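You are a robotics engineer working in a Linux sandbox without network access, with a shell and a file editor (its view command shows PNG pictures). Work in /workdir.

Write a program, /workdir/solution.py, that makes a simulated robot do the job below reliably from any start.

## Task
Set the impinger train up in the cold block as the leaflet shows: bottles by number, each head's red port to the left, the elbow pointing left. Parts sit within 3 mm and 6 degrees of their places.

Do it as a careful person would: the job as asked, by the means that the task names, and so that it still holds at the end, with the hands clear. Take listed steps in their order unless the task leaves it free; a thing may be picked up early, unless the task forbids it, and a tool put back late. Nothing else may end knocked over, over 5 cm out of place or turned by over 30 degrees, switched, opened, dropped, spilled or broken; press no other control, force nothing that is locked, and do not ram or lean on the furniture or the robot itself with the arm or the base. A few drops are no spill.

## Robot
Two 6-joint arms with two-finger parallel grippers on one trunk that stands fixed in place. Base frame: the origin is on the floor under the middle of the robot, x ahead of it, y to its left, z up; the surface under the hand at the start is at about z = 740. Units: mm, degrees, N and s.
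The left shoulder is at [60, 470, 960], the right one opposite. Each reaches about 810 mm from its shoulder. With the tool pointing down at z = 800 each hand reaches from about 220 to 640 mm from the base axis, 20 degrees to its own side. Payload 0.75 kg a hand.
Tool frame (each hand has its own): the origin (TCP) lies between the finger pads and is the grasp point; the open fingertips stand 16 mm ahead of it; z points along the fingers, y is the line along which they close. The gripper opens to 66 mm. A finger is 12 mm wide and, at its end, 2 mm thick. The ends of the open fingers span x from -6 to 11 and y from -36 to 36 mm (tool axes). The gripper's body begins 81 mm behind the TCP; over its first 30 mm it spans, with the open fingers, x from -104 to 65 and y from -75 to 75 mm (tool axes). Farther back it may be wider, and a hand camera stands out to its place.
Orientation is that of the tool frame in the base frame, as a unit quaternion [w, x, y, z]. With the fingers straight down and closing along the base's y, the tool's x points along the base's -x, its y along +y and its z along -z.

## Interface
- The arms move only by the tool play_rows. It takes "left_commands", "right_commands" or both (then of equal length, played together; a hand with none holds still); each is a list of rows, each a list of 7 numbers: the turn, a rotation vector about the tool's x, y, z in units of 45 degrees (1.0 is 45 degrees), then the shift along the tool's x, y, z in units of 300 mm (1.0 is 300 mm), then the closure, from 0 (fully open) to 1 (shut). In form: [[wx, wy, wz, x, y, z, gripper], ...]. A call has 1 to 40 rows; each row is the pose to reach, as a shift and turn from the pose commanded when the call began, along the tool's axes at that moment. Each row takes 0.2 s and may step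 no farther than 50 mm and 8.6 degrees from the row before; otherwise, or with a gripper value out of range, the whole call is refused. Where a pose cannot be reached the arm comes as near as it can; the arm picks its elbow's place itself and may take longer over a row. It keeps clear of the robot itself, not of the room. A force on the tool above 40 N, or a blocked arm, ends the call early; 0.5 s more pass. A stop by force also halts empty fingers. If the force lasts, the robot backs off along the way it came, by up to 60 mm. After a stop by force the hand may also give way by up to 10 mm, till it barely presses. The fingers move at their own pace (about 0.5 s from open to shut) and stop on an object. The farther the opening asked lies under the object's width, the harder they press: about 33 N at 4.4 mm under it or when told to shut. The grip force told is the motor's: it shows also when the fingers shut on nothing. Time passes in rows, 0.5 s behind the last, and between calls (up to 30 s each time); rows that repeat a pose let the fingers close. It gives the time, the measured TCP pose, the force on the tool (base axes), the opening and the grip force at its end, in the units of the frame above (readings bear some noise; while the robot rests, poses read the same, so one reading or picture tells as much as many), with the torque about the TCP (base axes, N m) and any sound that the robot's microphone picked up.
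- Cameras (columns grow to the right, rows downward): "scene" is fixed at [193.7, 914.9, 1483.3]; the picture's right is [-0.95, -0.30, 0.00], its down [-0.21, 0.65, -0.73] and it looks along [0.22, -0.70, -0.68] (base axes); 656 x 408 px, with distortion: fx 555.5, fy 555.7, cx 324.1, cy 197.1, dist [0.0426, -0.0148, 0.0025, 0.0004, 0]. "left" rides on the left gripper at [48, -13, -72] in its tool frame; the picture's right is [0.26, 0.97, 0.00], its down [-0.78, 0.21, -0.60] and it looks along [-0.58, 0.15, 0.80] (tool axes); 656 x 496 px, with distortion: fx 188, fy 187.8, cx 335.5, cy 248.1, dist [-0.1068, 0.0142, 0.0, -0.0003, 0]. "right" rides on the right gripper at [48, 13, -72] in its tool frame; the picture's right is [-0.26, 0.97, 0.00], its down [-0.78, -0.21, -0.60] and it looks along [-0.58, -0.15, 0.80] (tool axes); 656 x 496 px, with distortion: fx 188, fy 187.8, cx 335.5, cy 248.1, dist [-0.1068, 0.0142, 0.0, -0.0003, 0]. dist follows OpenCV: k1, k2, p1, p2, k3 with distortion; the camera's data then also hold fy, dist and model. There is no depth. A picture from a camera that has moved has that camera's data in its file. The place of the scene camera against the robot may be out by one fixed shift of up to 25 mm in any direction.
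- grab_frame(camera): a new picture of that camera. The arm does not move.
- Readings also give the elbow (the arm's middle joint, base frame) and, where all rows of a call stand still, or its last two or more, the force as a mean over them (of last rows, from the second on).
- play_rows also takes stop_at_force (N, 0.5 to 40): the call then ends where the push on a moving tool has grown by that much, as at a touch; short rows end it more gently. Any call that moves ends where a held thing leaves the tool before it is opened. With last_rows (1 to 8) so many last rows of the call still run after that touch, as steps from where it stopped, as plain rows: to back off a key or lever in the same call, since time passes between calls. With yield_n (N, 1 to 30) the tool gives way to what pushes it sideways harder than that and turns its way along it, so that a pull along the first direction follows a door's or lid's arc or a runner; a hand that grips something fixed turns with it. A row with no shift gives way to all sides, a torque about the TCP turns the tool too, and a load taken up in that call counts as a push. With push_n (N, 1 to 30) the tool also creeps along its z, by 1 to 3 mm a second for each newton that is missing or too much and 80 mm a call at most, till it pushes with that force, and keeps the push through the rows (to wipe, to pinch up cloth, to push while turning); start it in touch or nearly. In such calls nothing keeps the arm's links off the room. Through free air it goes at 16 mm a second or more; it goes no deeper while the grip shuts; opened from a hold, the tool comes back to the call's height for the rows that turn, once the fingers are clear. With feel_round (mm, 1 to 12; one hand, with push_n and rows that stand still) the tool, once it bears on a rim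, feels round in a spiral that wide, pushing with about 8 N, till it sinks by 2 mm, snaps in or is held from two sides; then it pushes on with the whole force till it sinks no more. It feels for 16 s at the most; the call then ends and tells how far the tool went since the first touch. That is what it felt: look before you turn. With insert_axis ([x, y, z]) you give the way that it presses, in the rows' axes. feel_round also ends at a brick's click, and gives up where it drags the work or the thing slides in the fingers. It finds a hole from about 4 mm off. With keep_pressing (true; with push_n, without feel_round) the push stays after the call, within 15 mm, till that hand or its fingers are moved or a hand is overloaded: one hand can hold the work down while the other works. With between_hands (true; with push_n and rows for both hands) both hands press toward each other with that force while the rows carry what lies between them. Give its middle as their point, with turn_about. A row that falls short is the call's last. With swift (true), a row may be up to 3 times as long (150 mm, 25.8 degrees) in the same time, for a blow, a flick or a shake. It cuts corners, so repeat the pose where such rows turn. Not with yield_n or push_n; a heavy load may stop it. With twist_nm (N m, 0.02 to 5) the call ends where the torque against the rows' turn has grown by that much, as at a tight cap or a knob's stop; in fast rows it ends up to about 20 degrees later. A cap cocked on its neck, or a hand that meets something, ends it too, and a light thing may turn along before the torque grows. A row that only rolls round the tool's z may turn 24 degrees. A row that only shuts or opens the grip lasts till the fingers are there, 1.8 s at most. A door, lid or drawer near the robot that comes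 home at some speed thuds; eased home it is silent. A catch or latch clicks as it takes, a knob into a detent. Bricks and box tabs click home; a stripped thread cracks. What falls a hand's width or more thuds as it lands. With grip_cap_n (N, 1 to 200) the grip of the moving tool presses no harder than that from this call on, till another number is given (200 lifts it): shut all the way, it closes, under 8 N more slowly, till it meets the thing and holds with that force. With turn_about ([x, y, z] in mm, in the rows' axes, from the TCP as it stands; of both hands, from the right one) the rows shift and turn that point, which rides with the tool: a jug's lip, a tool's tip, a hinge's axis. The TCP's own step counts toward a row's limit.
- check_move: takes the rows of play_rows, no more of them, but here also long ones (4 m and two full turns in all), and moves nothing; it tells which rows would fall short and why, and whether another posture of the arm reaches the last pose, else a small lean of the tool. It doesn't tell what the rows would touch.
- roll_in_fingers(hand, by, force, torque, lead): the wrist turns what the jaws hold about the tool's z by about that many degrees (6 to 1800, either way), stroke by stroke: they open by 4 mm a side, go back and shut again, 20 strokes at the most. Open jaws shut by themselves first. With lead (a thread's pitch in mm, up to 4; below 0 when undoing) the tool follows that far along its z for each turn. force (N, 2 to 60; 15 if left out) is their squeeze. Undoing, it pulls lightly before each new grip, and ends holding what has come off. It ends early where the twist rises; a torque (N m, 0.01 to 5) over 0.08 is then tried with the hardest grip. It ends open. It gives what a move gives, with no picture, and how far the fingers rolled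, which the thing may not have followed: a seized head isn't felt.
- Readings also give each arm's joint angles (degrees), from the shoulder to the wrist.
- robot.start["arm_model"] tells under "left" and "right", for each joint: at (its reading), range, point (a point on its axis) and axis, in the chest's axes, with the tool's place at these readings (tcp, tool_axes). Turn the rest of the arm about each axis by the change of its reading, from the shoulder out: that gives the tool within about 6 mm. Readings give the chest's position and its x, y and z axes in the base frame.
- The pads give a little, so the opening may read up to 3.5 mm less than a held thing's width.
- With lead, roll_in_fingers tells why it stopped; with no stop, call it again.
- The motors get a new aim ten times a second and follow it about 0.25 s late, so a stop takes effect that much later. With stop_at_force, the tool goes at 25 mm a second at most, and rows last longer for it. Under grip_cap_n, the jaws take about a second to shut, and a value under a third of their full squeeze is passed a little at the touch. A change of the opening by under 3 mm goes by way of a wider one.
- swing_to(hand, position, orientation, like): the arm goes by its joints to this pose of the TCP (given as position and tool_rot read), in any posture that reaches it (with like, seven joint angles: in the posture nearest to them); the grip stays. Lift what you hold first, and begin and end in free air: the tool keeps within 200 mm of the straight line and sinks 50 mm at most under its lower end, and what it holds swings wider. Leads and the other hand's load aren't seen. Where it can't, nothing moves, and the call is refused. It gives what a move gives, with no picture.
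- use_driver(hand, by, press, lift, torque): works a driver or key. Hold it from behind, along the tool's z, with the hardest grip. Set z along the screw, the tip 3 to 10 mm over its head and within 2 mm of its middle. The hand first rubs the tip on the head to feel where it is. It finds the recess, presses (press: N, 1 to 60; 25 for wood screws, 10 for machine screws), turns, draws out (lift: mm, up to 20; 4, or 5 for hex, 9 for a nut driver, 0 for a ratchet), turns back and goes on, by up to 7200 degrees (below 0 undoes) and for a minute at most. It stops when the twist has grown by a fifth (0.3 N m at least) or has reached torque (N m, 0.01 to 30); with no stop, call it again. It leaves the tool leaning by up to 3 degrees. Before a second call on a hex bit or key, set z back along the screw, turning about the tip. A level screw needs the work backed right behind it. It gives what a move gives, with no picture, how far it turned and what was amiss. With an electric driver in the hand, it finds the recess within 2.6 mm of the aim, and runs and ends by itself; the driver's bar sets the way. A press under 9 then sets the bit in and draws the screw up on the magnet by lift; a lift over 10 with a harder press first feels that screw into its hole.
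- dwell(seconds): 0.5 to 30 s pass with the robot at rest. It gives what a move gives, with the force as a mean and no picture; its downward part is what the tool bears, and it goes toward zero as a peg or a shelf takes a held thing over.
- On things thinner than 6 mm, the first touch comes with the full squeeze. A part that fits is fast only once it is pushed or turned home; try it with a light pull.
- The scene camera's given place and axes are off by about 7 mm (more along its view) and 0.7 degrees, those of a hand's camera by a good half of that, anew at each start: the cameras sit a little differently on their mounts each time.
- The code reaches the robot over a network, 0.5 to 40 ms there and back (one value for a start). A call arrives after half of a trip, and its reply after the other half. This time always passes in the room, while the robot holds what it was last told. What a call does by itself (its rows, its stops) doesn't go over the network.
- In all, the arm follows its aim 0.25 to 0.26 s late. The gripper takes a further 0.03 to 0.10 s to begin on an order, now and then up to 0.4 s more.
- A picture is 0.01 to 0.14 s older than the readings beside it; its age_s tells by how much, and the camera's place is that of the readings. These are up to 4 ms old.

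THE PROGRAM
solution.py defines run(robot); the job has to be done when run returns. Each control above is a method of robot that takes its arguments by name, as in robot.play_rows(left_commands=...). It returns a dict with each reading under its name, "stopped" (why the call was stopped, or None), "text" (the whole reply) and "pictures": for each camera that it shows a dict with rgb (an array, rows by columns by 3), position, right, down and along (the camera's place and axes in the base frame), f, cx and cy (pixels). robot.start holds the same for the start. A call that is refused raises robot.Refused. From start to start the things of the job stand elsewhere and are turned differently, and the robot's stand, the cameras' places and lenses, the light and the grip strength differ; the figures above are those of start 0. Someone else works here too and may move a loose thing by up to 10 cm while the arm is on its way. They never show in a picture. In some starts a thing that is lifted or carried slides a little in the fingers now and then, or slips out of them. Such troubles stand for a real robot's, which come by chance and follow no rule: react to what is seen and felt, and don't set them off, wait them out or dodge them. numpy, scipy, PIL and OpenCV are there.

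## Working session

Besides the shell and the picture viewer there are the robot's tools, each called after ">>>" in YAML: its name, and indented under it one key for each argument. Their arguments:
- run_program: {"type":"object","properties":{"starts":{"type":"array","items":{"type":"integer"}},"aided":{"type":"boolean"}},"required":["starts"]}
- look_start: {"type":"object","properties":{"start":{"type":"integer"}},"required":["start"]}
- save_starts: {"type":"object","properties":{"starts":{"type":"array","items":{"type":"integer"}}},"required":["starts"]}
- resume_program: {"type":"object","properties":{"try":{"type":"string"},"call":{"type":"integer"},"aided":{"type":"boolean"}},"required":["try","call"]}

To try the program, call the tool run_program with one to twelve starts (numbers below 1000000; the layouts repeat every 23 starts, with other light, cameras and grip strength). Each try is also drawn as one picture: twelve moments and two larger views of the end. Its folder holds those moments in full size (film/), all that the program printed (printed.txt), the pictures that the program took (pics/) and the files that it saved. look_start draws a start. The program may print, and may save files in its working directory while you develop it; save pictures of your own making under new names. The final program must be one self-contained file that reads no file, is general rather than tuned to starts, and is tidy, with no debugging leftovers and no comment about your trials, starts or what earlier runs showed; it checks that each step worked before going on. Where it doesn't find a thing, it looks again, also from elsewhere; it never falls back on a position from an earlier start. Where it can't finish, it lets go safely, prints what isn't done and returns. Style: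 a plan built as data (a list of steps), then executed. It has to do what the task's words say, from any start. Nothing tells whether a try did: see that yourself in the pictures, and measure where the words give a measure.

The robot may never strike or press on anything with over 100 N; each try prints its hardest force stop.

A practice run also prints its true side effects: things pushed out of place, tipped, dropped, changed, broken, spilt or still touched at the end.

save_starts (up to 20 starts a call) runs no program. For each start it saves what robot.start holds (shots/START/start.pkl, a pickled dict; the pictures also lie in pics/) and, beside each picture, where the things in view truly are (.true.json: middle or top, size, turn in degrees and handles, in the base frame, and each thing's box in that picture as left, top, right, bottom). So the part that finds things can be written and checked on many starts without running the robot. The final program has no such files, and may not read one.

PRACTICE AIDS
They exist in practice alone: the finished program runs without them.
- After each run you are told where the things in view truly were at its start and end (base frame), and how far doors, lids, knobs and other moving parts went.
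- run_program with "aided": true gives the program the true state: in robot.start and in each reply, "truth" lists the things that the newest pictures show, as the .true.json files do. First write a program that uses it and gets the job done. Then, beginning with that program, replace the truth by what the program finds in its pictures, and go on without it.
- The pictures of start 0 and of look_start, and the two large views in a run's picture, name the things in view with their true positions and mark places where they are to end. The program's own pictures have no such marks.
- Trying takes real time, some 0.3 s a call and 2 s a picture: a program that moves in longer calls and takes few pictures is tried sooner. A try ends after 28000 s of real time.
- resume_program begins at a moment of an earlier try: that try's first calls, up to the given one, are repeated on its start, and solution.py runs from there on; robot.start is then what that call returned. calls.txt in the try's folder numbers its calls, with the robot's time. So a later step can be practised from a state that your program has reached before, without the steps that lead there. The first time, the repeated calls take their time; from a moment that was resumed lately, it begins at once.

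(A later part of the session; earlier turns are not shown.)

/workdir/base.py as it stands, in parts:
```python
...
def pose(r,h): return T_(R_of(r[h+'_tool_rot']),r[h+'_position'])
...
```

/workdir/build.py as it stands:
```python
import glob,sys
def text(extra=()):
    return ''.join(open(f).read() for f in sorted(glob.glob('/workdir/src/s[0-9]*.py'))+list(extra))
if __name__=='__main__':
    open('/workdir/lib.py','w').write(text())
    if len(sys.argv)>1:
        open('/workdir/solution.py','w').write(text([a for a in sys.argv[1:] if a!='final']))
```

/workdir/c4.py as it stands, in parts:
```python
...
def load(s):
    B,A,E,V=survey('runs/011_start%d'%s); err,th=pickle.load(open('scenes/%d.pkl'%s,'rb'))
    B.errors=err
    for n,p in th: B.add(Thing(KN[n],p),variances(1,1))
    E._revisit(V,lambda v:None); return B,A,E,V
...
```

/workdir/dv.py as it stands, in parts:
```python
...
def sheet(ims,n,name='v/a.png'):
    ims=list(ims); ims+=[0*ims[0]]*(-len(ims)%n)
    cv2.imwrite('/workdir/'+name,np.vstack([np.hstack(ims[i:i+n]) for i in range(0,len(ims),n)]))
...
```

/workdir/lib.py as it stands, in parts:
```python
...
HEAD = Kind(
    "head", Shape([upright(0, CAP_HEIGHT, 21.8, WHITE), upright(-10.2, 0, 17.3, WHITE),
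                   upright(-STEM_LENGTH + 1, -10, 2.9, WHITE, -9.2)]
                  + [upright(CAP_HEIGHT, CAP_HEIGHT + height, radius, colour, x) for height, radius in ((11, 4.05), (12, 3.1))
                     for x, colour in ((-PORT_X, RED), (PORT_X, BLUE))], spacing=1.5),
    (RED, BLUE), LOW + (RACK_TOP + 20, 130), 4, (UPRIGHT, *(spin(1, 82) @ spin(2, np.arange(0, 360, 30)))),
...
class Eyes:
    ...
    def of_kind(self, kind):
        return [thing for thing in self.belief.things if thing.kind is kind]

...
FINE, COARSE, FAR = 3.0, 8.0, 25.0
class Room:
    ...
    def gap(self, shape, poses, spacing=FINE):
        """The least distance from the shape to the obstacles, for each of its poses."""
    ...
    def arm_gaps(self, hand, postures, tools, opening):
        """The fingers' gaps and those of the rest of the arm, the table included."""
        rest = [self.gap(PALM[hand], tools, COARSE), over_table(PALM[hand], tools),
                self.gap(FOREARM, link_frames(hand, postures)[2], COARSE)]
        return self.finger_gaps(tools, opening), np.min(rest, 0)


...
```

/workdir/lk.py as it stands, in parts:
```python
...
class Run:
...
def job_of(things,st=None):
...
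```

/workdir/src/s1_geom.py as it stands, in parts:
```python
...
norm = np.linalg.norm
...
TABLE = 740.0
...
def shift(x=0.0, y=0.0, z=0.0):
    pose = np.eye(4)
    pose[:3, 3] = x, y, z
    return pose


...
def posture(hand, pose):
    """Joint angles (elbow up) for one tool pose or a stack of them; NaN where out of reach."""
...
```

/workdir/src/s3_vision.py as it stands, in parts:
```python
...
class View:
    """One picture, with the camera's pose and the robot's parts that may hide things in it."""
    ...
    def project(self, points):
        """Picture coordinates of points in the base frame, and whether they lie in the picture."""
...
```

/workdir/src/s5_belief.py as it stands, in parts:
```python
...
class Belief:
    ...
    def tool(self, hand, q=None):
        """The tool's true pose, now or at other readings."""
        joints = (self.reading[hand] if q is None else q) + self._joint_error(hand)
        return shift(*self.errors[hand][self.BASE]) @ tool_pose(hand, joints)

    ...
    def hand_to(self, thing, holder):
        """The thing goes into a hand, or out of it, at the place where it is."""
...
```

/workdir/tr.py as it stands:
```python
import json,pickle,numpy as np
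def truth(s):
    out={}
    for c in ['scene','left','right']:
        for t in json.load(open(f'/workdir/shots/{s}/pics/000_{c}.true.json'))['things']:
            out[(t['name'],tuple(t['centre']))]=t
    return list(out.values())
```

```bash
cd /workdir && cat src/s93_job.py src/dev_job.py src/dev_rec.py; cat lk.py dv.py p1.py
```

```text
# ---------------------------------------------------------------- doing it

class Job:
    """Carries out the steps of a plan, and looks after each one."""
    ATTEMPTS = 7

    def __init__(self, robot, plan):
        self.plan, self.belief = plan, Belief()
        self.arms = Arms(robot, self.belief)
        self.eyes, self.planner = Eyes(self.arms, self.belief), Planner(self.arms, self.belief)
        self.block, self.held, self.lost_at = None, None, []

    # ---- getting about

    def go(self, hand, goal, alone=True):
        """Takes an arm to a posture; unless they are to meet, the other arm makes way first."""
        if joint_room(goal) < -1:
            raise Trouble(f"the {hand} arm can't reach there")
        if alone:
            self.park(OTHER[hand])
        self.arms.travel(hand, self.planner.path(hand, goal))

    def park(self, hand):
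        parked = own_side(hand, *PARKED)
        if norm(self.belief.tool(hand)[:3, 3] - parked[:3, 3]) > 60:
            self.go(hand, self.belief.posture(hand, parked), alone=False)

    def back_off(self, hand, distance=STAND_OFF):
        self.arms.line(hand, self.belief.tool(hand) @ shift(z=-distance), step=15)

    # ---- finding things

    def survey(self):
        """Finds the block and whatever else shows from above."""
        for hand in sorted(HANDS, key=lambda h: -SIDE[h] * self.belief.tool(h)[1, 3]):
            self.arms.swing(hand, posture(hand, own_side(hand, *PARKED)))
        for sideways in (0, 50, -50):
            views = []
            for hand in HANDS:
                for x, y, *rest in SURVEY:
                    self.arms.travel(hand, [self.belief.posture(hand, own_side(hand, x, y + sideways, *rest))])
                    views.append(self.eyes.shoot(hand))
                self.park(hand)
            self.block = self.block or self.eyes.find_block(views)
            if self.block:
                self.eyes.find_all(views)
                if self.eyes.of_kind(RACK):
                    return
        if not self.block:
            raise Trouble("the cold block is nowhere to be seen")

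    def close_ups(self, point, count):
        views = []
        for hand, goal in self.planner.viewpoints(point, count, [h for h in HANDS if not self.held or h != self.held.hand]):
            try:
                self.go(hand, goal)
                views.append(self.eyes.shoot(hand))
            except Trouble as trouble:
                print(f"left out a view: {trouble}")
        return views

    def search(self, kinds, most=30):
        """Looks closely for things of these kinds: where they were lost, by the rack, then all over the table."""
        spots = self.lost_at + [seed for merit, kind, seed in sorted(self.eyes.suspects, key=lambda s: -s[0])
                                if merit > 0.5 and kind in kinds][:3]
        spots += [moved(rack.pose, np.array([x, y, 20.0])) for rack in self.eyes.of_kind(RACK)
                  for x in (120, -100, 10) for y in (70 * np.sign(rack.pose[1, 1]),)]
        grid = [np.array([x, y, TABLE + 20]) for x in (340, 500, 660) for y in range(-480, 600, 160)]
        spots += sorted(grid, key=lambda p: norm(p - spots[0]) if spots else 0)
        for spot in spots[:most]:
            if not any(self.eyes.lacking(kind) for kind in kinds):
                break
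            views = self.close_ups(spot, 3)
            if views:
                self.eyes.find_all(views, PARTS)
        self.lost_at = []

    def lose(self, thing):
        place = self.belief.place(thing)
        self.lost_at.insert(0, np.r_[moved(place, thing.kind.shape.middle)[:2], TABLE + 25])
        self.belief.remove(thing)
        for step in self.plan:
            step.thing = None if step.thing is thing else step.thing

    # ---- handling

    def gripping(self, leg):
        return -6 < self.arms.width[leg.hand] - leg.grasp.hold.width < 3

    def take(self, leg, alone=True):
        """Comes at a thing along the fingers, looking twice on the way, and grips it."""
        hand, thing, grasp = leg.hand, leg.thing, leg.grasp
        planned = self.belief.place(thing)

        def tool(back):
            return self.belief.place(thing) @ leg.reach @ shift(z=-back)

        self.go(hand, self.belief.posture(hand, tool(STAND_OFF)), alone)
        self.arms.open_to(hand, grasp.opening)
        for back in (25, 0):
            seen = self.eyes.look(hand, [thing])[thing]
            distance, angle = difference(thing.kind, self.belief.place(thing), planned)
            if seen is False or distance > 12 or angle > 15:
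                self.back_off(hand, 40 - 1.6 * back)
                if seen is False and not thing.holder:
                    self.lose(thing)
                raise Trouble(f"the {thing.kind.name} is not where it was")
            self.arms.line(hand, tool(back))
            self.arms.trim(hand, tool(back), np.zeros(3), (1.3, 1.3, 2), 2.0, 4)
        self.arms.shut(hand, grasp.hold.width)
        if not self.gripping(leg):
            self.arms.open_to(hand, grasp.opening)
            self.back_off(hand)
            self.belief.loosen(thing, about(thing.pose, thing.kind.shape.middle, 4, 8))
            raise Trouble(f"the fingers missed the {thing.kind.name}")

    def hold(self, leg):
        """Notes that a thing now goes with a hand."""
        thing = leg.thing
        self.belief.hand_to(thing, leg.hand)
        thing.pose = shift(y=-moved(thing.pose, np.array(leg.grasp.hold.point))[1]) @ thing.pose
        self.belief.loosen(thing, about(thing.pose, np.array(leg.grasp.hold.point), 1, 3))
        self.held = leg

    def check_hold(self, watched=()):
        """Looks at the held thing, and at what else is watched, and notes how it sits in the fingers."""
        leg = self.held
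        verdicts = self.eyes.look(leg.hand, watched)
        if self.arms.width[leg.hand] < 2.5:
            raise Trouble(f"the {leg.thing.kind.name} has slipped out")
        leg.grasp = Grasp(inverse(leg.thing.pose), leg.grasp.hold)
        return verdicts

    def pick_up(self, leg):
        self.take(leg)
        self.hold(leg)
        start = self.belief.tool(leg.hand)
        for way in leg.way_out:
            self.arms.line(leg.hand, shift(*way) @ start, step=12)
        self.check_hold()

    def hand_over(self, leg):
        giver = self.held
        self.go(giver.hand, self.belief.posture(giver.hand, leg.offer))
        before = giver.grasp
        self.check_hold()
        if not alike(before, giver.grasp):
            raise Trouble(f"the {leg.thing.kind.name} has slid in the fingers")
        self.take(leg, alone=False)
        self.hold(leg)
        self.arms.open_to(giver.hand, giver.grasp.opening)
        self.back_off(giver.hand)
        self.check_hold()

    def set_in(self, step):
        """Takes the held part down its way in, presses it home and lets go."""
        hand, thing, kind = self.held.hand, self.held.thing, step.kind
        below = [(anchor.thing if anchor else self.block) for anchor, _ in step.anchors]
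        _, best, opening = self.planner.placing(hand, self.held.grasp, kind, seat_of(step, self.block) @ spin(2, kind.turns),
                                                self.planner.room())

        def tool(x, z):
            return seat_of(step, self.block) @ shift(x, 0, z) @ spin(2, kind.turns[best]) @ inverse(thing.pose)

        self.go(hand, self.belief.posture(hand, tool(*kind.way_in[0])))
        for station in kind.way_in:
            if station is not kind.way_in[0]:
                self.arms.line(hand, tool(*station))
                self.arms.trim(hand, tool(*station), thing.pose[:3, 3], (1.5, 1.5, 2.5), 1.5, 3)
            verdicts = self.check_hold(below)
            if any(verdicts[base] is False for base in below):
                raise Trouble(f"the place for the {kind.name} is not where it was")
        self.push_home(hand, thing, tool(0, 0))
        self.arms.relax(hand)
        self.arms.open_to(hand, opening)
        self.let_go()
        step.thing = thing
        self.back_off(hand)
        self.eyes.look(hand, [thing])

    def push_home(self, hand, thing, home):
        focus, rim = thing.pose[:3, 3], thing.kind.way_in[-1][1] - HOVER

        def height():
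            return -self.arms.miss(hand, home, focus)[2]

        drift = self.arms.sinking(hand, focus)[0]
        self.arms.trim(hand, shift(*(rim * Z - HOVER * drift)) @ home, focus, (0.6, 0.6, 2), 1.2, 8, 0.9)
        self.arms.sink(hand, focus, height() - rim + 7)
        if height() > rim - 3:
            self.arms.feel(hand, 10, 5)
        if height() > rim - 3:
            raise Trouble(f"the {thing.kind.name} didn't go in")
        self.arms.line(hand, shift(z=-2) @ home, step=5)
        if thing.kind.push:
            self.arms.press(hand, thing.kind.push, focus)
        if height() > 1.5:
            self.arms.feel(hand, 15, 2)

    def let_go(self):
        thing, self.held = self.held.thing, None
        self.belief.hand_to(thing, None)
        self.belief.loosen(thing, about(thing.pose, thing.kind.shape.middle, 1.5, 2.5))

    # ---- steps

    def in_place(self, step):
        if step.thing is None or step.thing.doubts:
            return False
        distance, angle = difference(step.kind, step.thing.pose, seat_of(step, self.block))
        return distance < 4.5 and angle < 5

    def attempt(self, step):
        """Brings a part to its place, planning anew each time that it has changed hands."""
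        if self.eyes.lacking(step.kind) and not self.held:
            self.search([step.kind])
        for _ in range(6):
            things = [self.held.thing] if self.held else [step.thing] if step.thing else [
                t for t in self.eyes.of_kind(step.kind) if all(t is not other.thing for other in self.plan)]
            if not things:
                raise Trouble(f"no {step.kind.name} is to be seen")
            legs = self.planner.route(things, seat_of(step, self.block), self.held)
            if not self.held:
                step.thing = None
                self.pick_up(legs[0])
            elif len(legs) > 1:
                self.hand_over(legs[1])
            else:
                return self.set_in(step)
        raise Trouble(f"the {step.kind.name} found no good grasp")

    def recover(self):
        """Gets the arms and the belief into a state from which to plan again."""
        if self.held and self.arms.width[self.held.hand] < 2.5:
            thing, self.held = self.held.thing, None
            self.lose(thing)

    def do(self, step):
        for thing in self.eyes.of_kind(step.kind):
            if difference(step.kind, thing.pose, seat_of(step, self.block))[0] < 5:
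                step.thing = thing
                return
        for _ in range(self.ATTEMPTS):
            try:
                self.attempt(step)
                if self.in_place(step):
                    return
                print(f"{step.title}: it doesn't sit right")
            except Trouble as trouble:
                print(f"{step.title}: {trouble}")
                self.recover()
        raise Trouble(f"gave up on: {step.title}")

    def run(self):
        self.survey()
        self.search(PARTS, 6)
        for step in self.plan:
            self.do(step)
        for hand in HANDS:
            self.park(hand)


class Spy:
    """wraps methods to keep a diary"""
    def __init__(self, robot, job):
        self.robot, self.job, self.looks, self.f = robot, job, [], open('diary.txt', 'w', buffering=1)
        self.states = []
        B, A, E, P = job.belief, job.arms, job.eyes, job.planner
        for obj, names in ((job, 'do survey search pick_up hand_over set_in push_home lose recover put_down inspect nudge'), (A, 'trim press shut line swing sink feel relax'), (P, 'route path'), (E, 'look track shoot find_all')):
            for n in names.split():
                if hasattr(obj, n): setattr(obj, n, self.wrap(n, getattr(obj, n)))
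    def say(self, *a): print('%6.1f #%d' % (self.robot.last['t'], len(self.robot.log) - 1), *a, file=self.f)
    def wrap(self, name, fn):
        pre, post = getattr(self, 'pre_' + name, None), getattr(self, 'post_' + name, None)
        def call(*a, **k):
            if pre: pre(*a, **k)
            try: r = fn(*a, **k)
            except Trouble as e:
                if name in ('route', 'path', 'line', 'press', 'trim', 'shut', 'pick_up', 'hand_over', 'set_in'): self.say('TROUBLE in', name, e)
                raise
            if post: post(r, *a, **k)
            return r
        return call
    def pre_do(self, step): self.say('=====', step.title, 'cpu %.0f' % time.process_time())
    def pre_search(self, kinds, *a): self.say('search', [k.name for k in kinds if self.job.eyes.lacking(k)])
    def post_find_all(self, r, *a): self.say('lacking', [k.name for k in PARTS + [RACK, BOARD] if self.job.eyes.lacking(k)])
    def pre_lose(self, t): self.say('LOSE', t.kind.name)
    def pre_swing(self, h, q): self.say('swing', h)
    def pre_route(self, things, seat, held=None):
        J, B = self.job, self.job.belief; ix = lambda t: B.things.index(t) if t in B.things else None
        self.states.append(dict(i=len(self.robot.log) - 1, things=[(t.kind.name, t.pose, t.holder) for t in B.things], errors=copy.deepcopy(B.errors), reading=dict(B.reading), width=dict(J.arms.width), steps=[ix(s.thing) for s in J.plan], args=([ix(t) for t in things], seat), held=held and (held.hand, held.grasp.pose, held.grasp.hold.point)))
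    def post_route(self, legs, *a):
        d = lambda l: '%s h%d o%.0f' % (l.hand, [h.point == l.grasp.hold.point for h in l.thing.kind.holds].index(True), l.grasp.opening)
        P = self.job.belief.place(legs[0].thing)
        self.say('route %.1f' % self.job.planner.cost, ' > '.join(map(d, legs)), P[:3, 3].round(), 'tilt %.0f pitch %.0f' % (angle_between(P[:3, 2], Z), angle_between((P @ legs[0].grasp.pose)[:3, 2], -Z)), '' if legs[0].way_out is None else legs[0].way_out.round().tolist())
    def pre_trim(self, hand, pose, focus, *a): self.n0, self.m0 = len(self.robot.log), self.job.arms.miss(hand, pose, focus)
    def post_trim(self, r, hand, pose, focus, *a):
        m = self.job.arms.miss(hand, pose, focus); self.say('  trim', len(self.robot.log) - self.n0, self.m0[:3].round(1), '->', m[:3].round(1), '%.1f deg' % norm(m[3:]))
    def post_shut(self, r, hand, w): self.say('  shut', w, self.job.arms.width[hand])
    def pre_push_home(self, hand, thing, home, *a): self.home = hand, home, thing.pose[:3, 3]; self.say('  push_home pitch %.0f q' % angle_between(home[:3, 2], -Z), self.job.belief.reading[hand].round())
    def post_push_home(self, *a): self.home = None
    def contact(self, what):
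        if getattr(self, 'home', None): self.say('   ', what, self.job.arms.miss(*self.home).round(1), 'F', self.robot.last[self.home[0] + '_contact_force'], [l for l in self.robot.last['text'].split('\n') if 'sound' in l or 'click' in l] or '')
    def post_line(self, *a, **k): self.contact('line')
    def post_press(self, r, hand, force, *a): self.contact('press %g' % force)
    def post_sink(self, *a): self.contact('sink')
    def post_swing(self, *a): self.contact('swing')
    def post_feel(self, *a):
        self.contact('feel'); self.say('      ', [l for l in self.robot.last['text'].split('\n') if not l.startswith(('left', 'right', 'chest', 't:'))])
    def post_shoot(self, view, hand):
        self.view, self.fits = view, []
    def pre_track(self, view, thing, *a): self.before = inverse(view.pose) @ self.job.belief.place(thing)
    def post_track(self, r, view, thing, *a):
        f = self.job.eyes.last_fit
        if f is not None and view is self.view:
            a, b = self.before, inverse(view.pose) @ self.job.belief.place(thing); m = thing.kind.shape.middle
            self.fits.append((thing, r, f.support, f.expected, norm(moved(a, m) - moved(b, m)), difference(thing.kind, a, b)[1]))
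    def post_look(self, r, hand, watched=()):
        B = self.job.belief
        self.say('  look', ' '.join('%s%s:%s%.2f/%d(%.1f,%.1f)' % ('*' * bool(t.holder), t.kind.name[:3] + t.kind.name[-1], {True: '', False: 'NO', None: '?'}[v], s, n, d, a) for t, v, s, n, d, a in self.fits if t.holder or t in watched or t.kind is BLOCK or v is False))
        self.looks.append((len(self.robot.log) - 1, hand, self.view.pose, self.view.grey, [(t.kind.name, B.place(t)) for t in B.things], B.tool(hand)))
    def post_set_in(self, r, step):
        if step.thing:
            g = twist_of(inverse(seat_of(step, self.job.block)) @ step.thing.pose)
            self.say('  SEAT', g[:3].round(1), '%.1f deg' % difference(step.kind, step.thing.pose, seat_of(step, self.job.block))[1])
    def save(self): pickle.dump(self.looks, open('looks.pkl', 'wb')); pickle.dump(self.states, open('states.pkl', 'wb'))


def run(robot):
    robot = Recorder(robot)
    job = Job(robot, build_plan()); spy = Spy(robot, job)
    job.ATTEMPTS = 2
    do = job.do
    def lenient(step):
        try: do(step)
        except Trouble as e:
            print(e)
            if job.held or not step.thing: raise
    job.do = lenient
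    try: job.run()
    except Trouble as e: print('END', e)
    finally: robot.save(); spy.save(); print('t', robot.last['t'], 'cpu %.0f' % time.process_time())


# ======================= development only
import pickle, time, os
np.set_printoptions(suppress=True, precision=2, linewidth=170)


class Recorder:
    def __init__(self, robot):
        self._r, self.start, self.Refused, self.log, self.last, self.truth = robot, robot.start, robot.Refused, [], dict(robot.start), {}
        self.keep('start', {}, robot.start)

    def keep(self, name, k, r):
        s = {a: b for a, b in r.items() if a != 'pictures'}
        s['pictures'] = {c: {a: b for a, b in p.items() if a != 'rgb'} for c, p in (r.get('pictures') or {}).items()}
        self.last.update(s); self.log.append((name, k, s))

    def __getattr__(self, name):
        def call(**k):
            try: r = getattr(self._r, name)(**k)
            except self.Refused as e:
                self.log.append((name, k, {'refused': str(e)})); raise
            self.keep(name, k, r); return r
        return call

    def save(self): pickle.dump(self.log, open('log.pkl', 'wb'))
from dv import *
KINDS={k.name:k for k in PARTS+[BLOCK,RACK,BOARD]}
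class Run:
    def __init__(s,folder):
        s.R=Replay('runs/'+folder); s.looks={l[0]:l for l in pickle.load(open('runs/'+folder+'/looks.pkl','rb'))}
    def view(s,i):
        _,hand,pose,grey,things,tool=s.looks[i]; v=View(s.R.reply(i)['pictures'][hand],pose); v.grey=grey; v.hand=hand
        j=max(k for k in range(i+1) if hand+'_width' in s.R.log[k][2]); v.opening=s.R.log[j][2][hand+'_width']
        v.robot_parts=[(finger_looks(v.opening),tool)]; v.tool=tool
        return v,[(KINDS[n],p) for n,p in things]
    def near(s,i,name=None):
        v,th=s.view(i); c=[t for t in th if name is None or t[0].name.startswith(name)]
        t=min(c,key=lambda t:norm(moved(t[1],t[0].shape.middle)-v.tool[:3,3])); return v,t,[(k.shape,p) for k,p in th if p is not t[1]]
def marked(v,shape,pose,others):
    o=Outline(v,shape,pose,others); found,_,trust,hidden=o.measure(pose,1.5); met=(trust>.15)&(abs(found)<1); P=moved(pose,o.points)
    return [(P[met&~hidden],(0,255,0)),(P[~met&~hidden],(255,0,255)),(P[hidden],(0,255,255))]
def show(items,half=45,S=330,n=4,plain=True):
    ims=[]
    for folder,i,name,c in items:
        v,(k,p),others=Run(folder).near(i,name); c=moved(p,np.array(c if c is not None else k.shape.middle,float))
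        if plain: ims.append(crop(v,c,half,S))
        ims.append(crop(v,c,half,S,marked(v,k.shape,p,others)))
    sheet(ims,n)
class NoRobot:
    Refused=Exception
    def __init__(s): s.start=pickle.load(open('/workdir/shots/0/start.pkl','rb'))
def job_of(things,st=None):
    J=Job(NoRobot(),build_plan()); B=J.belief
    for n,p,*h in things:
        t=Thing(KINDS[n],p); t.holder=h[0] if h else None; B.add(t,variances(1,1))
    J.block=J.eyes.of_kind(BLOCK)[0]
    for h in HANDS: B.reading[h]=posture(h,own_side(h,*PARKED))
    if st:
        B.errors,B.reading,J.arms.width=st['errors'],st['reading'],st['width']
        for s,i in zip(J.plan,st['steps']): s.thing=None if i is None else B.things[i]
        if st['held']:
            h,p,pt=st['held']; t=[t for t in B.things if t.holder==h][0]; J.held=Leg(t,h,Grasp(p,[o for o in t.kind.holds if o.point==pt][0]))
    return J
def state(folder,i=-1):
    S=pickle.load(open('runs/%s/states.pkl'%folder,'rb')); st=S[-1] if i<0 else [s for s in S if s['i']==i][0]
    J=job_of(st['things'],st); return J,([J.belief.things[k] for k in st['args'][0]],st['args'][1],J.held)
COL={GREY:(150,150,150),BLACK:(0,0,0),WHITE:(255,255,255),PALE:(200,200,200),PLAIN:(120,120,120),RED:(0,0,255),ORANGE:(0,140,255),YELLOW:(0,220,255),GREEN:(0,200,0),CYAN:(255,220,80),BLUE:(255,60,0),PURPLE:(200,0,160)}
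def top(bodies,c,half,S=400,side=False):
    im=np.full((S,S,3),60,np.uint8); P=np.vstack([moved(p,s.skin(3.0)[0]) for s,p in bodies]); C=np.concatenate([s.skin(3.0)[2] for s,p in bodies])
    for i in np.argsort(P[:,2]):
        u,v=S/2-(P[i,1]-c[1])*S/2/half,S/2-(P[i,0]-c[0])*S/2/half
        if 0<=u<S and 0<=v<S: cv2.circle(im,(int(u),int(v)),1,COL.get(C[i],(230,200,200)),-1)
    return im
def scene(s):
    import c4
    B,A,E,V=c4.load(s); return job_of([(t.kind.name,t.pose) for t in B.things])
import pickle,time,sys
from lib import *
np.set_printoptions(suppress=True,precision=2,linewidth=170)
def read_pose(st,h):
    q=st[h+'_tool_rot']; T=shift(*st[h+'_position']); T[:3,:3]=Rotation.from_quat([q[1],q[2],q[3],q[0]]).as_matrix(); return T
def crop(view,c,half,S=300,draw=()):
    n=unit(np.array(c)-view.eye); r=unit(np.cross(n,[0,0,1.])); dn=np.cross(n,r)
    u,v=np.meshgrid(*[np.linspace(-half,half,S)]*2); X=np.array(c)+u[...,None]*r+v[...,None]*dn
    uv=view.project(X)[0].astype(np.float32); im=cv2.remap(np.ascontiguousarray(view.rgb[:,:,::-1]),uv[...,0],uv[...,1],cv2.INTER_CUBIC)
    for P,col in draw:
        d=P-view.eye; X=view.eye+d*(norm(np.array(c)-view.eye)/(d@n))[:,None]-c
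        for a,b in (np.c_[X@r,X@dn]/half+1)*(S-1)/2:
            if 0<=a<S-2 and 0<=b<S-1: im[int(round(b)),int(round(a))]=col; im[int(round(b)),int(round(a))+1]=col
    return im
def sheet(ims,n,name='v/a.png'):
    ims=list(ims); ims+=[0*ims[0]]*(-len(ims)%n)
    cv2.imwrite('/workdir/'+name,np.vstack([np.hstack(ims[i:i+n]) for i in range(0,len(ims),n)]))
import glob,os
class Replay:
    """plays a recorded run back, whatever the arguments"""
    class Refused(Exception): pass
    def __init__(s,folder):
        s.log=pickle.load(open(folder+'/log.pkl','rb')); s.folder=folder; s.i=0
        s.files=sorted(glob.glob(folder+'/pics/*.png'),key=lambda f:int(os.path.basename(f).split('_')[0])); s.index={}
        n=0; nums=sorted({int(os.path.basename(f).split('_')[0]) for f in s.files})
        for i,(name,k,r) in enumerate(s.log):
            if r.get('pictures'): s.index[i]=nums[n] if n<len(nums) else None; n+=1
        s.start=s.reply(0)
    def reply(s,i):
        r=dict(s.log[i][2])
        if 'refused' in r: raise s.Refused(r['refused'])
        r['pictures']={c:dict(p,rgb=cv2.imread('%s/pics/%03d_%s.png'%(s.folder,s.index[i],c))[:,:,::-1].copy()) for c,p in r['pictures'].items()}
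        return r
    def __getattr__(s,name):
        def call(**k):
            s.i+=1
            if s.i>=len(s.log) or s.log[s.i][0]!=name: raise SystemExit('replay diverged at %d: %s'%(s.i,name))
            return s.reply(s.i)
        return call
def overlay(view,items,S=1):
    im=cv2.resize(np.ascontiguousarray(view.rgb[:,:,::-1]),None,fx=S,fy=S,interpolation=cv2.INTER_CUBIC)
    for shape,pose,col in items:
        o=Outline(view,shape,pose,[])
        for u,v in (view.project(moved(pose,o.points))[0]+.5)*S: cv2.circle(im,(int(u),int(v)),0 if S<2 else 1,col,-1)
    return im
from c4 import *
def desc(l,P):
    T=P@l.grasp.pose; return '%s h%d w%.0f%s'%(l.hand[0].upper(),[h is l.grasp.hold for h in (BOTTLES[0] if l.thing.kind in BOTTLES else l.thing.kind).holds].index(True),l.grasp.opening,' p%.0f%s'%(angle_between(T[:3,2],-Z),'' if l.reach is None or np.allclose(l.reach,l.grasp.pose) else ' sk%d'%angle_between(l.reach[:3,1],l.grasp.pose[:3,1])) if l.offer is None else '')
for s in map(int,sys.argv[1:]):
    B,A,E,V=load(s); P=Planner(A,B); block=E.of_kind(BLOCK)[0]; plan=build_plan(); out=[]; t0=time.time()
    for h in HANDS: B.arm_moved(h,posture(h,own_side(h,*PARKED)))
    for st in plan:
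        free=[x for x in E.of_kind(st.kind) if not any(o.thing is x for o in plan)]; seat=seat_of(st,block)
        if not free: st.thing=Thing(st.kind,seat); B.add(st.thing,variances(1,1)); continue
        t=time.time()
        try:
            legs=P.route(free,seat); l=legs[0]; st.thing=l.thing
            out.append('%s:%.1f[%s%s]%.0fs'%(st.kind.name[:4],P.cost,'>'.join(desc(x,l.thing.pose) for x in legs),' out%d'%len(l.way_out) if len(l.way_out)==3 else '',time.time()-t))
        except Trouble as e: st.thing=free[0]; out.append('%s:FAIL %s %.0fs'%(st.kind.name,st.thing.pose[:3,3].round(),time.time()-t))
        st.thing.pose=seat
    print(s,'%.0fs'%(time.time()-t0),' '.join(out),flush=True)
```

```bash
cd /workdir && export OMP_NUM_THREADS=1 && ls runs | tail -12 && ls runs/016_start7 | head -20 && tail -22 runs/016_start7/diary.txt | cut -c1-200; cat all1.sh; grep -n "joints" c1.py c4.py
```

```text
011_start9
012_start0
012_start7
013_start7
014_start7
015_start0
015_start7
016_start14
016_start15
016_start22
016_start7
017_start4
calls.txt
diary.txt
film
film.png
log.pkl
looks.pkl
pics
printed.txt
solution.py
 584.7 #320   look *head:?0.53/152(0.0,0.0) colk:0.92/38(0.2,0.1) bot3:0.88/129(0.2,0.1)
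 584.7 #320   push_home pitch 45 q [ 53.  55.  47.  15.  36. -22.]
 593.0 #324   trim 4 [1.2 1.4 3. ] -> [ 0.2  0.1 -1.1] 0.2 deg
 594.5 #325     sink [ 0.4  1.8 -2.1  0.7 -0.4  0.2] F [0.8, 1.7, 1.4] 
 595.5 #326     line [ 0.6 -1.2 -1.5 -0.3  0.   0.4] F [1.9, 2.9, 5.7] 
 597.6 #327     press 8 [ 1.7 -0.9 -0.3 -0.2 -0.3  0.2] F [0.6, -0.3, 16.5] 
 601.9 #331   look colk:0.89/71(0.6,0.1) head:0.77/164(2.6,2.2)
 601.9 #331   SEAT [ 0.1  0.  -0.3] 2.5 deg
 601.9 #331 ===== head onto bottle 4 cpu 78
 601.9 #331 route 8.0 right h3 o22 > left h0 o58 [368.  19. 761.] tilt 83 pitch 20 [[0.0, 0.0, 55.0]]
 613.8 #334   look colk:0.95/110(3.5,0.3) head:0.76/164(0.9,0.1)
 623.5 #339   trim 4 [2.7 1.4 0.7] -> [-0.1 -1.2 -4.2] 0.4 deg
 623.5 #340   look colk:0.98/87(1.3,0.1) head:0.66/150(0.2,0.0)
 627.2 #342   trim 1 [2.  0.3 0.6] -> [ 0.1  0.6 -0.8] 0.4 deg
 629.4 #343   shut 8.2 7.9
 631.1 #345   look *head:0.79/66(1.0,1.0) colk:0.99/108(0.6,0.1)
 631.1 #345 route 5.1 right h3 o22 > left h0 o58 [366.  18. 813.] tilt 84 pitch 20 [[0.0, 0.0, 55.0]]
 631.1 #345 TROUBLE in path found no clear path for the right arm
 631.1 #345 TROUBLE in hand_over found no clear path for the right arm
 631.1 #345 route 5.1 right h3 o22 > left h0 o58 [366.  18. 813.] tilt 84 pitch 20 [[0.0, 0.0, 55.0]]
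 631.1 #345 TROUBLE in path found no clear path for the right arm
 631.1 #345 TROUBLE in hand_over found no clear path for the right arm
export OMP_NUM_THREADS=1
(python c1.py runs/011_start{0,2,4,5,7,8} > /tmp/a.txt 2>&1 & python c1.py runs/011_start{9,13,14,15,19,22} > /tmp/b.txt 2>&1; wait); cat /tmp/a.txt /tmp/b.txt | cut -c1-420
```

View /workdir/runs/016_start7/film.png

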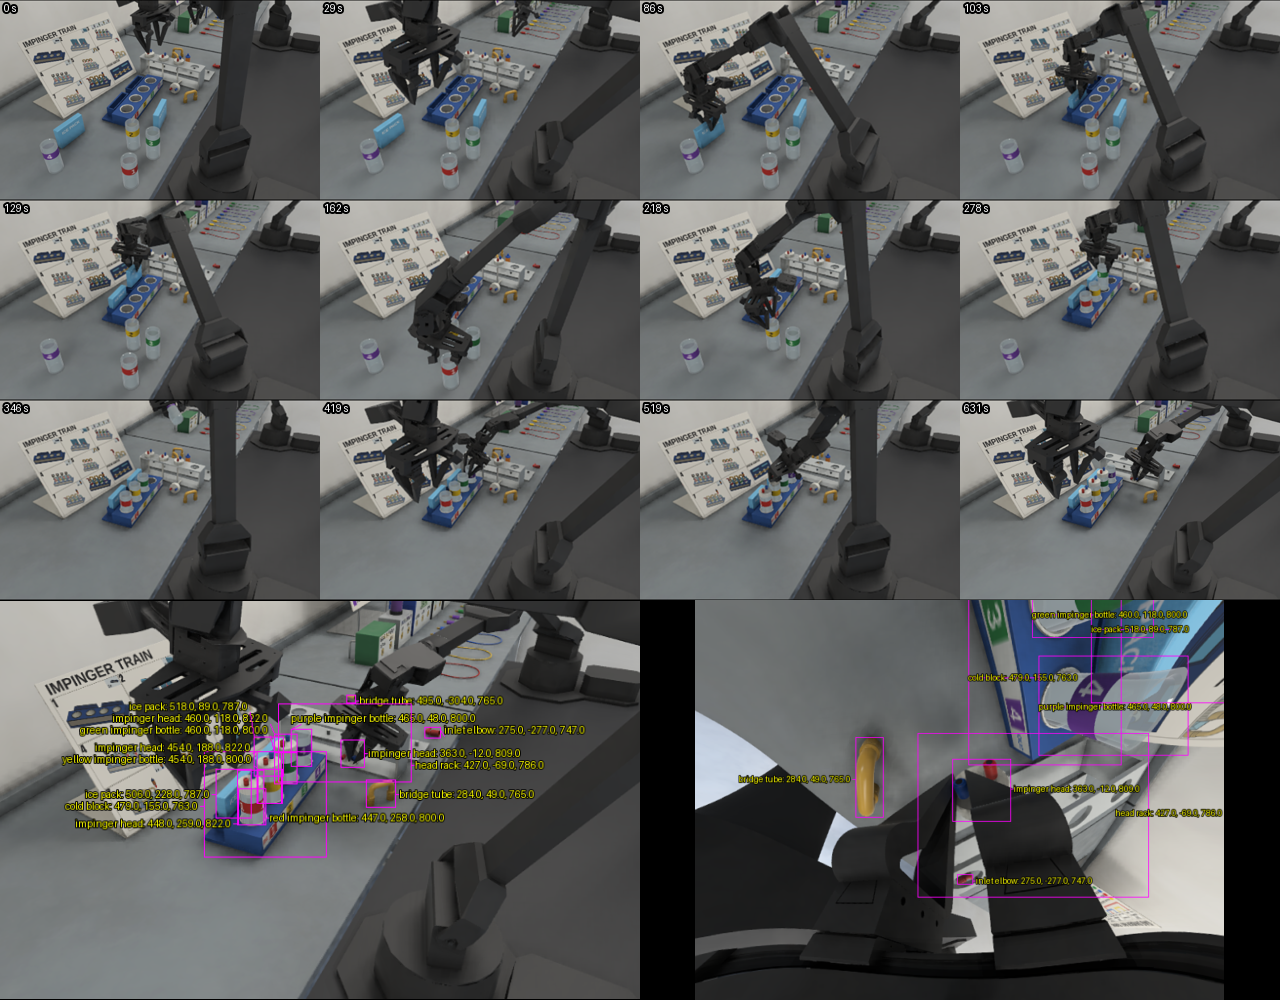

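```bash
cd /workdir && export OMP_NUM_THREADS=1 && python build.py && cat c1.py && time bash all1.sh
```

```text
from dv import *
import tr
def survey(folder):
    R=Replay(folder); B=Belief(); A=Arms(R,B); E=Eyes(A,B); V=[]
    for i,(name,k,r) in enumerate(R.log):
        if name in('swing_to','play_rows'): A._note(r)
        if name=='grab_frame':
            R.i=i-1; V.append(E.shoot(k['camera']))
            if len(V)==2*len(SURVEY): break
    return B,A,E,V
NAME={'cold block':BLOCK,'ice pack':ICE_PACK,'impinger head':HEAD,'bridge tube':BRIDGE,'inlet elbow':ELBOW,'drying tube':DRYER,**{c+' impinger bottle':b for c,b in zip(('red','yellow','green','purple'),BOTTLES)}}
MID={BLOCK:(0,0,23.4),HEAD:(0,0,-28.5),BRIDGE:(0,0,25),ELBOW:(-10,0,19),DRYER:(0,0,40),ICE_PACK:(0,0,37.5),**{b:(0,0,50) for b in BOTTLES}}
def compare(B,truth,lim=6):
    out=[]; pairs=[]
    for t in truth:
        k=NAME[t['name']]; c=[(norm(moved(B.place(x),np.array(MID[k],float))-t['centre']),i) for i,x in enumerate(B.things) if x.kind is k]
        if not c or min(c)[0]>35: out.append('MISSING %s@%s tilt %d'%(k.name,t['centre'],t['tilt'])); continue
        P=B.place(B.things[min(c)[1]]); pairs.append((t,k,P,moved(P,np.array(MID[k],float))-t['centre']))
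    D=np.array([p[3] for p in pairs]); C=np.array([p[0]['centre'] for p in pairs]); off=np.median(D,0)
    for t,k,P,d in pairs:
        tilt=angle_between(P[:3,2],Z); yaw=np.degrees(np.arctan2(P[1,0],P[0,0])); m=(k.turns+(360,))[1] if len(k.turns)<3 else 1
        dy=(yaw-t['yaw']+m/2)%m-m/2 if t['tilt']<30 else 0; e=norm(d-off)
        if e>lim or abs(tilt-t['tilt'])>6 or abs(dy)>6: out.append('%s@%s e=%.0f tilt %.0f/%d dyaw %.0f'%(k.name,t['centre'][:2],e,tilt,t['tilt'],dy))
    return 'off %s med %.1f n=%d '%(off.round(),np.median(norm(D-off,axis=1)),len(B.things))+'; '.join(out)
if __name__=='__main__':
  for f in sys.argv[1:]:
    s=int(f.split('start')[1]); t=time.time(); B,A,E,V=survey(f)
    b=E.find_block(V); t1=time.time()-t
    if not b: print(s,'NO BLOCK'); continue
    E.find_all(V); print(s,'%.1f %.1f'%(t1,time.time()-t),compare(B,tr.truth(s%23)),[k.name for k in(RACK,BOARD) if not E.of_kind(k)],flush=True)
    pickle.dump((B.errors,[(x.kind.name,x.pose) for x in B.things]),open('scenes/%d.pkl'%s,'wb'))
0 3.6 20.7 off [-2. -0.  1.] med 1.4 n=18  []
2 3.8 27.4 off [4. 1. 1.] med 1.0 n=17 MISSING head@[569.0, -4.0, 756.0] tilt 79 []
4 3.5 19.6 off [ 5. -0.  0.] med 1.3 n=17 MISSING bottle 1@[286.0, 237.0, 790.0] tilt 0; head@[402.0, -76.0] e=15 tilt 87/76 dyaw 0 []
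5 3.1 26.3 off [ 6. -3.  0.] med 4.2 n=16 MISSING head@[561.0, -80.0, 761.0] tilt 88; MISSING head@[609.0, -63.0, 758.0] tilt 83; ice pack@[597.0, 485.0] e=7 tilt 0/0 dyaw -0; ice pack@[642.0, 342.0] e=6 tilt 1/0 dyaw -1 []
7 3.3 21.3 off [2. 1. 0.] med 2.0 n=18  []
8 3.7 20.4 off [ 1. -2.  0.] med 1.1 n=18  []
9 3.3 19.7 off [ 1. -3.  0.] med 2.0 n=18  []
13 4.1 17.4 off [-7.  1.  0.] med 1.6 n=18  []
14 3.2 19.0 off [5. 4. 0.] med 2.2 n=18  []
15 3.3 19.3 off [2. 3. 1.] med 2.0 n=18  []
19 3.4 20.5 off [-1.  3.  0.] med 2.0 n=18 elbow@[325.0, -326.0] e=1 tilt 6/0 dyaw -3 []
22 3.5 21.2 off [3. 2. 1.] med 2.9 n=18  []
real	2m16.330s
user	4m10.052s
sys	0m2.062s
```

```bash
cd /workdir && export OMP_NUM_THREADS=1 && cat > h1.py <<'E'
from lk import *
import json,glob
R=Run('016_start7'); i=max(R.looks); _,hand,pose,grey,things,tool=R.looks[i]
J=job_of(things); B=J.belief
t=min(J.eyes.of_kind(HEAD),key=lambda t:norm(t.pose[:3,3]-tool[:3,3])); B.reading['right']=posture('right',tool); B.hand_to(t,'right'); J.arms.width['right']=8
room=J.planner.room(arm='left'); q=B.reading['right']; print(q)
for a in (0,3,6,12,22,32):
    qq=(q+a*np.array([0,-1,0,0,0,0]))[None]; T=B.tool('right',qq)
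    print(a,T[0,:3,3],room.arm_gaps('right',qq,T,8),room.gap(HEAD.shape,T@t.pose,COARSE))
for dz in (0,20,40,60,100):
    T=(shift(z=dz)@tool)[None]; qq=posture('right',T); print(dz,room.arm_gaps('right',qq,T,8),room.gap(HEAD.shape,T@t.pose,COARSE))
names={}
for s in range(23):
    for f in glob.glob('shots/%d/**/*.true.json'%s,recursive=True):
        d=json.load(open(f)); d=d if isinstance(d,list) else d.get('things',d)
        for x in d: names.setdefault(x['name'],{})[s]=x
print({k:len(v) for k,v in names.items()})
E
python h1.py; cat tr.py | head -30
```

```text
[ 67.12  59.03  40.22 -20.68  81.75 164.43]
0 [350.81  39.58 827.96] (array([25.]), array([25.])) [19.97]
3 [353.19  45.21 858.63] (array([25.]), array([25.])) [-1.96]
6 [354.93  49.35 889.57] (array([25.]), array([25.])) [19.84]
12 [356.53  53.14 951.96] (array([25.]), array([25.])) [25.]
22 [ 353.55   46.07 1055.8 ] (array([25.]), array([25.])) [25.]
32 [ 343.6    22.49 1156.73] (array([25.]), array([25.])) [25.]
0 (array([25.]), array([25.])) [19.97]
20 (array([25.]), array([25.])) [0.48]
40 (array([25.]), array([25.])) [6.58]
60 (array([25.]), array([25.])) [25.]
100 (array([25.]), array([25.])) [25.]
{'cold block': 23, 'red impinger bottle': 23, 'yellow impinger bottle': 23, 'green impinger bottle': 23, 'purple impinger bottle': 23, 'impinger head': 23, 'bridge tube': 23, 'inlet elbow': 23, 'drying tube': 23, 'ice pack': 23}
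import json,pickle,numpy as np
def truth(s):
    out={}
    for c in ['scene','left','right']:
        for t in json.load(open(f'/workdir/shots/{s}/pics/000_{c}.true.json'))['things']:
            out[(t['name'],tuple(t['centre']))]=t
    return list(out.values())
```

```bash
cd /workdir && export OMP_NUM_THREADS=1 && cat > h2.py <<'E'
from lk import *
import tr
ims=[]
for s in range(0,23,2):
    st=pickle.load(open('shots/%d/start.pkl'%s,'rb')); p=st['pictures']['scene']; pose=shift(*p['position']); pose[:3,:3]=np.c_[p['right'],p['down'],p['along']]; v=View(p,pose)
    xs,ys=np.meshgrid(np.arange(1000,200,-2.5),np.arange(700,-600,-2.5),indexing='ij')
    uv=v.project(np.stack([xs,ys,0*xs+TABLE],-1))[0].astype(np.float32); im=cv2.remap(np.ascontiguousarray(v.rgb[:,:,::-1]),uv[...,0],uv[...,1],cv2.INTER_LINEAR)
    for x in (600,700,800): im[int((1000-x)/2.5),::4]=(0,0,255)
    im[::4,int(700/2.5)]=(0,0,255); cv2.putText(im,str(s),(5,20),0,.7,(0,0,255),2); ims.append(cv2.resize(im,None,fx=.8,fy=.8))
sheet(ims,3)
E
python h2.py
```

```text
(no output)
```

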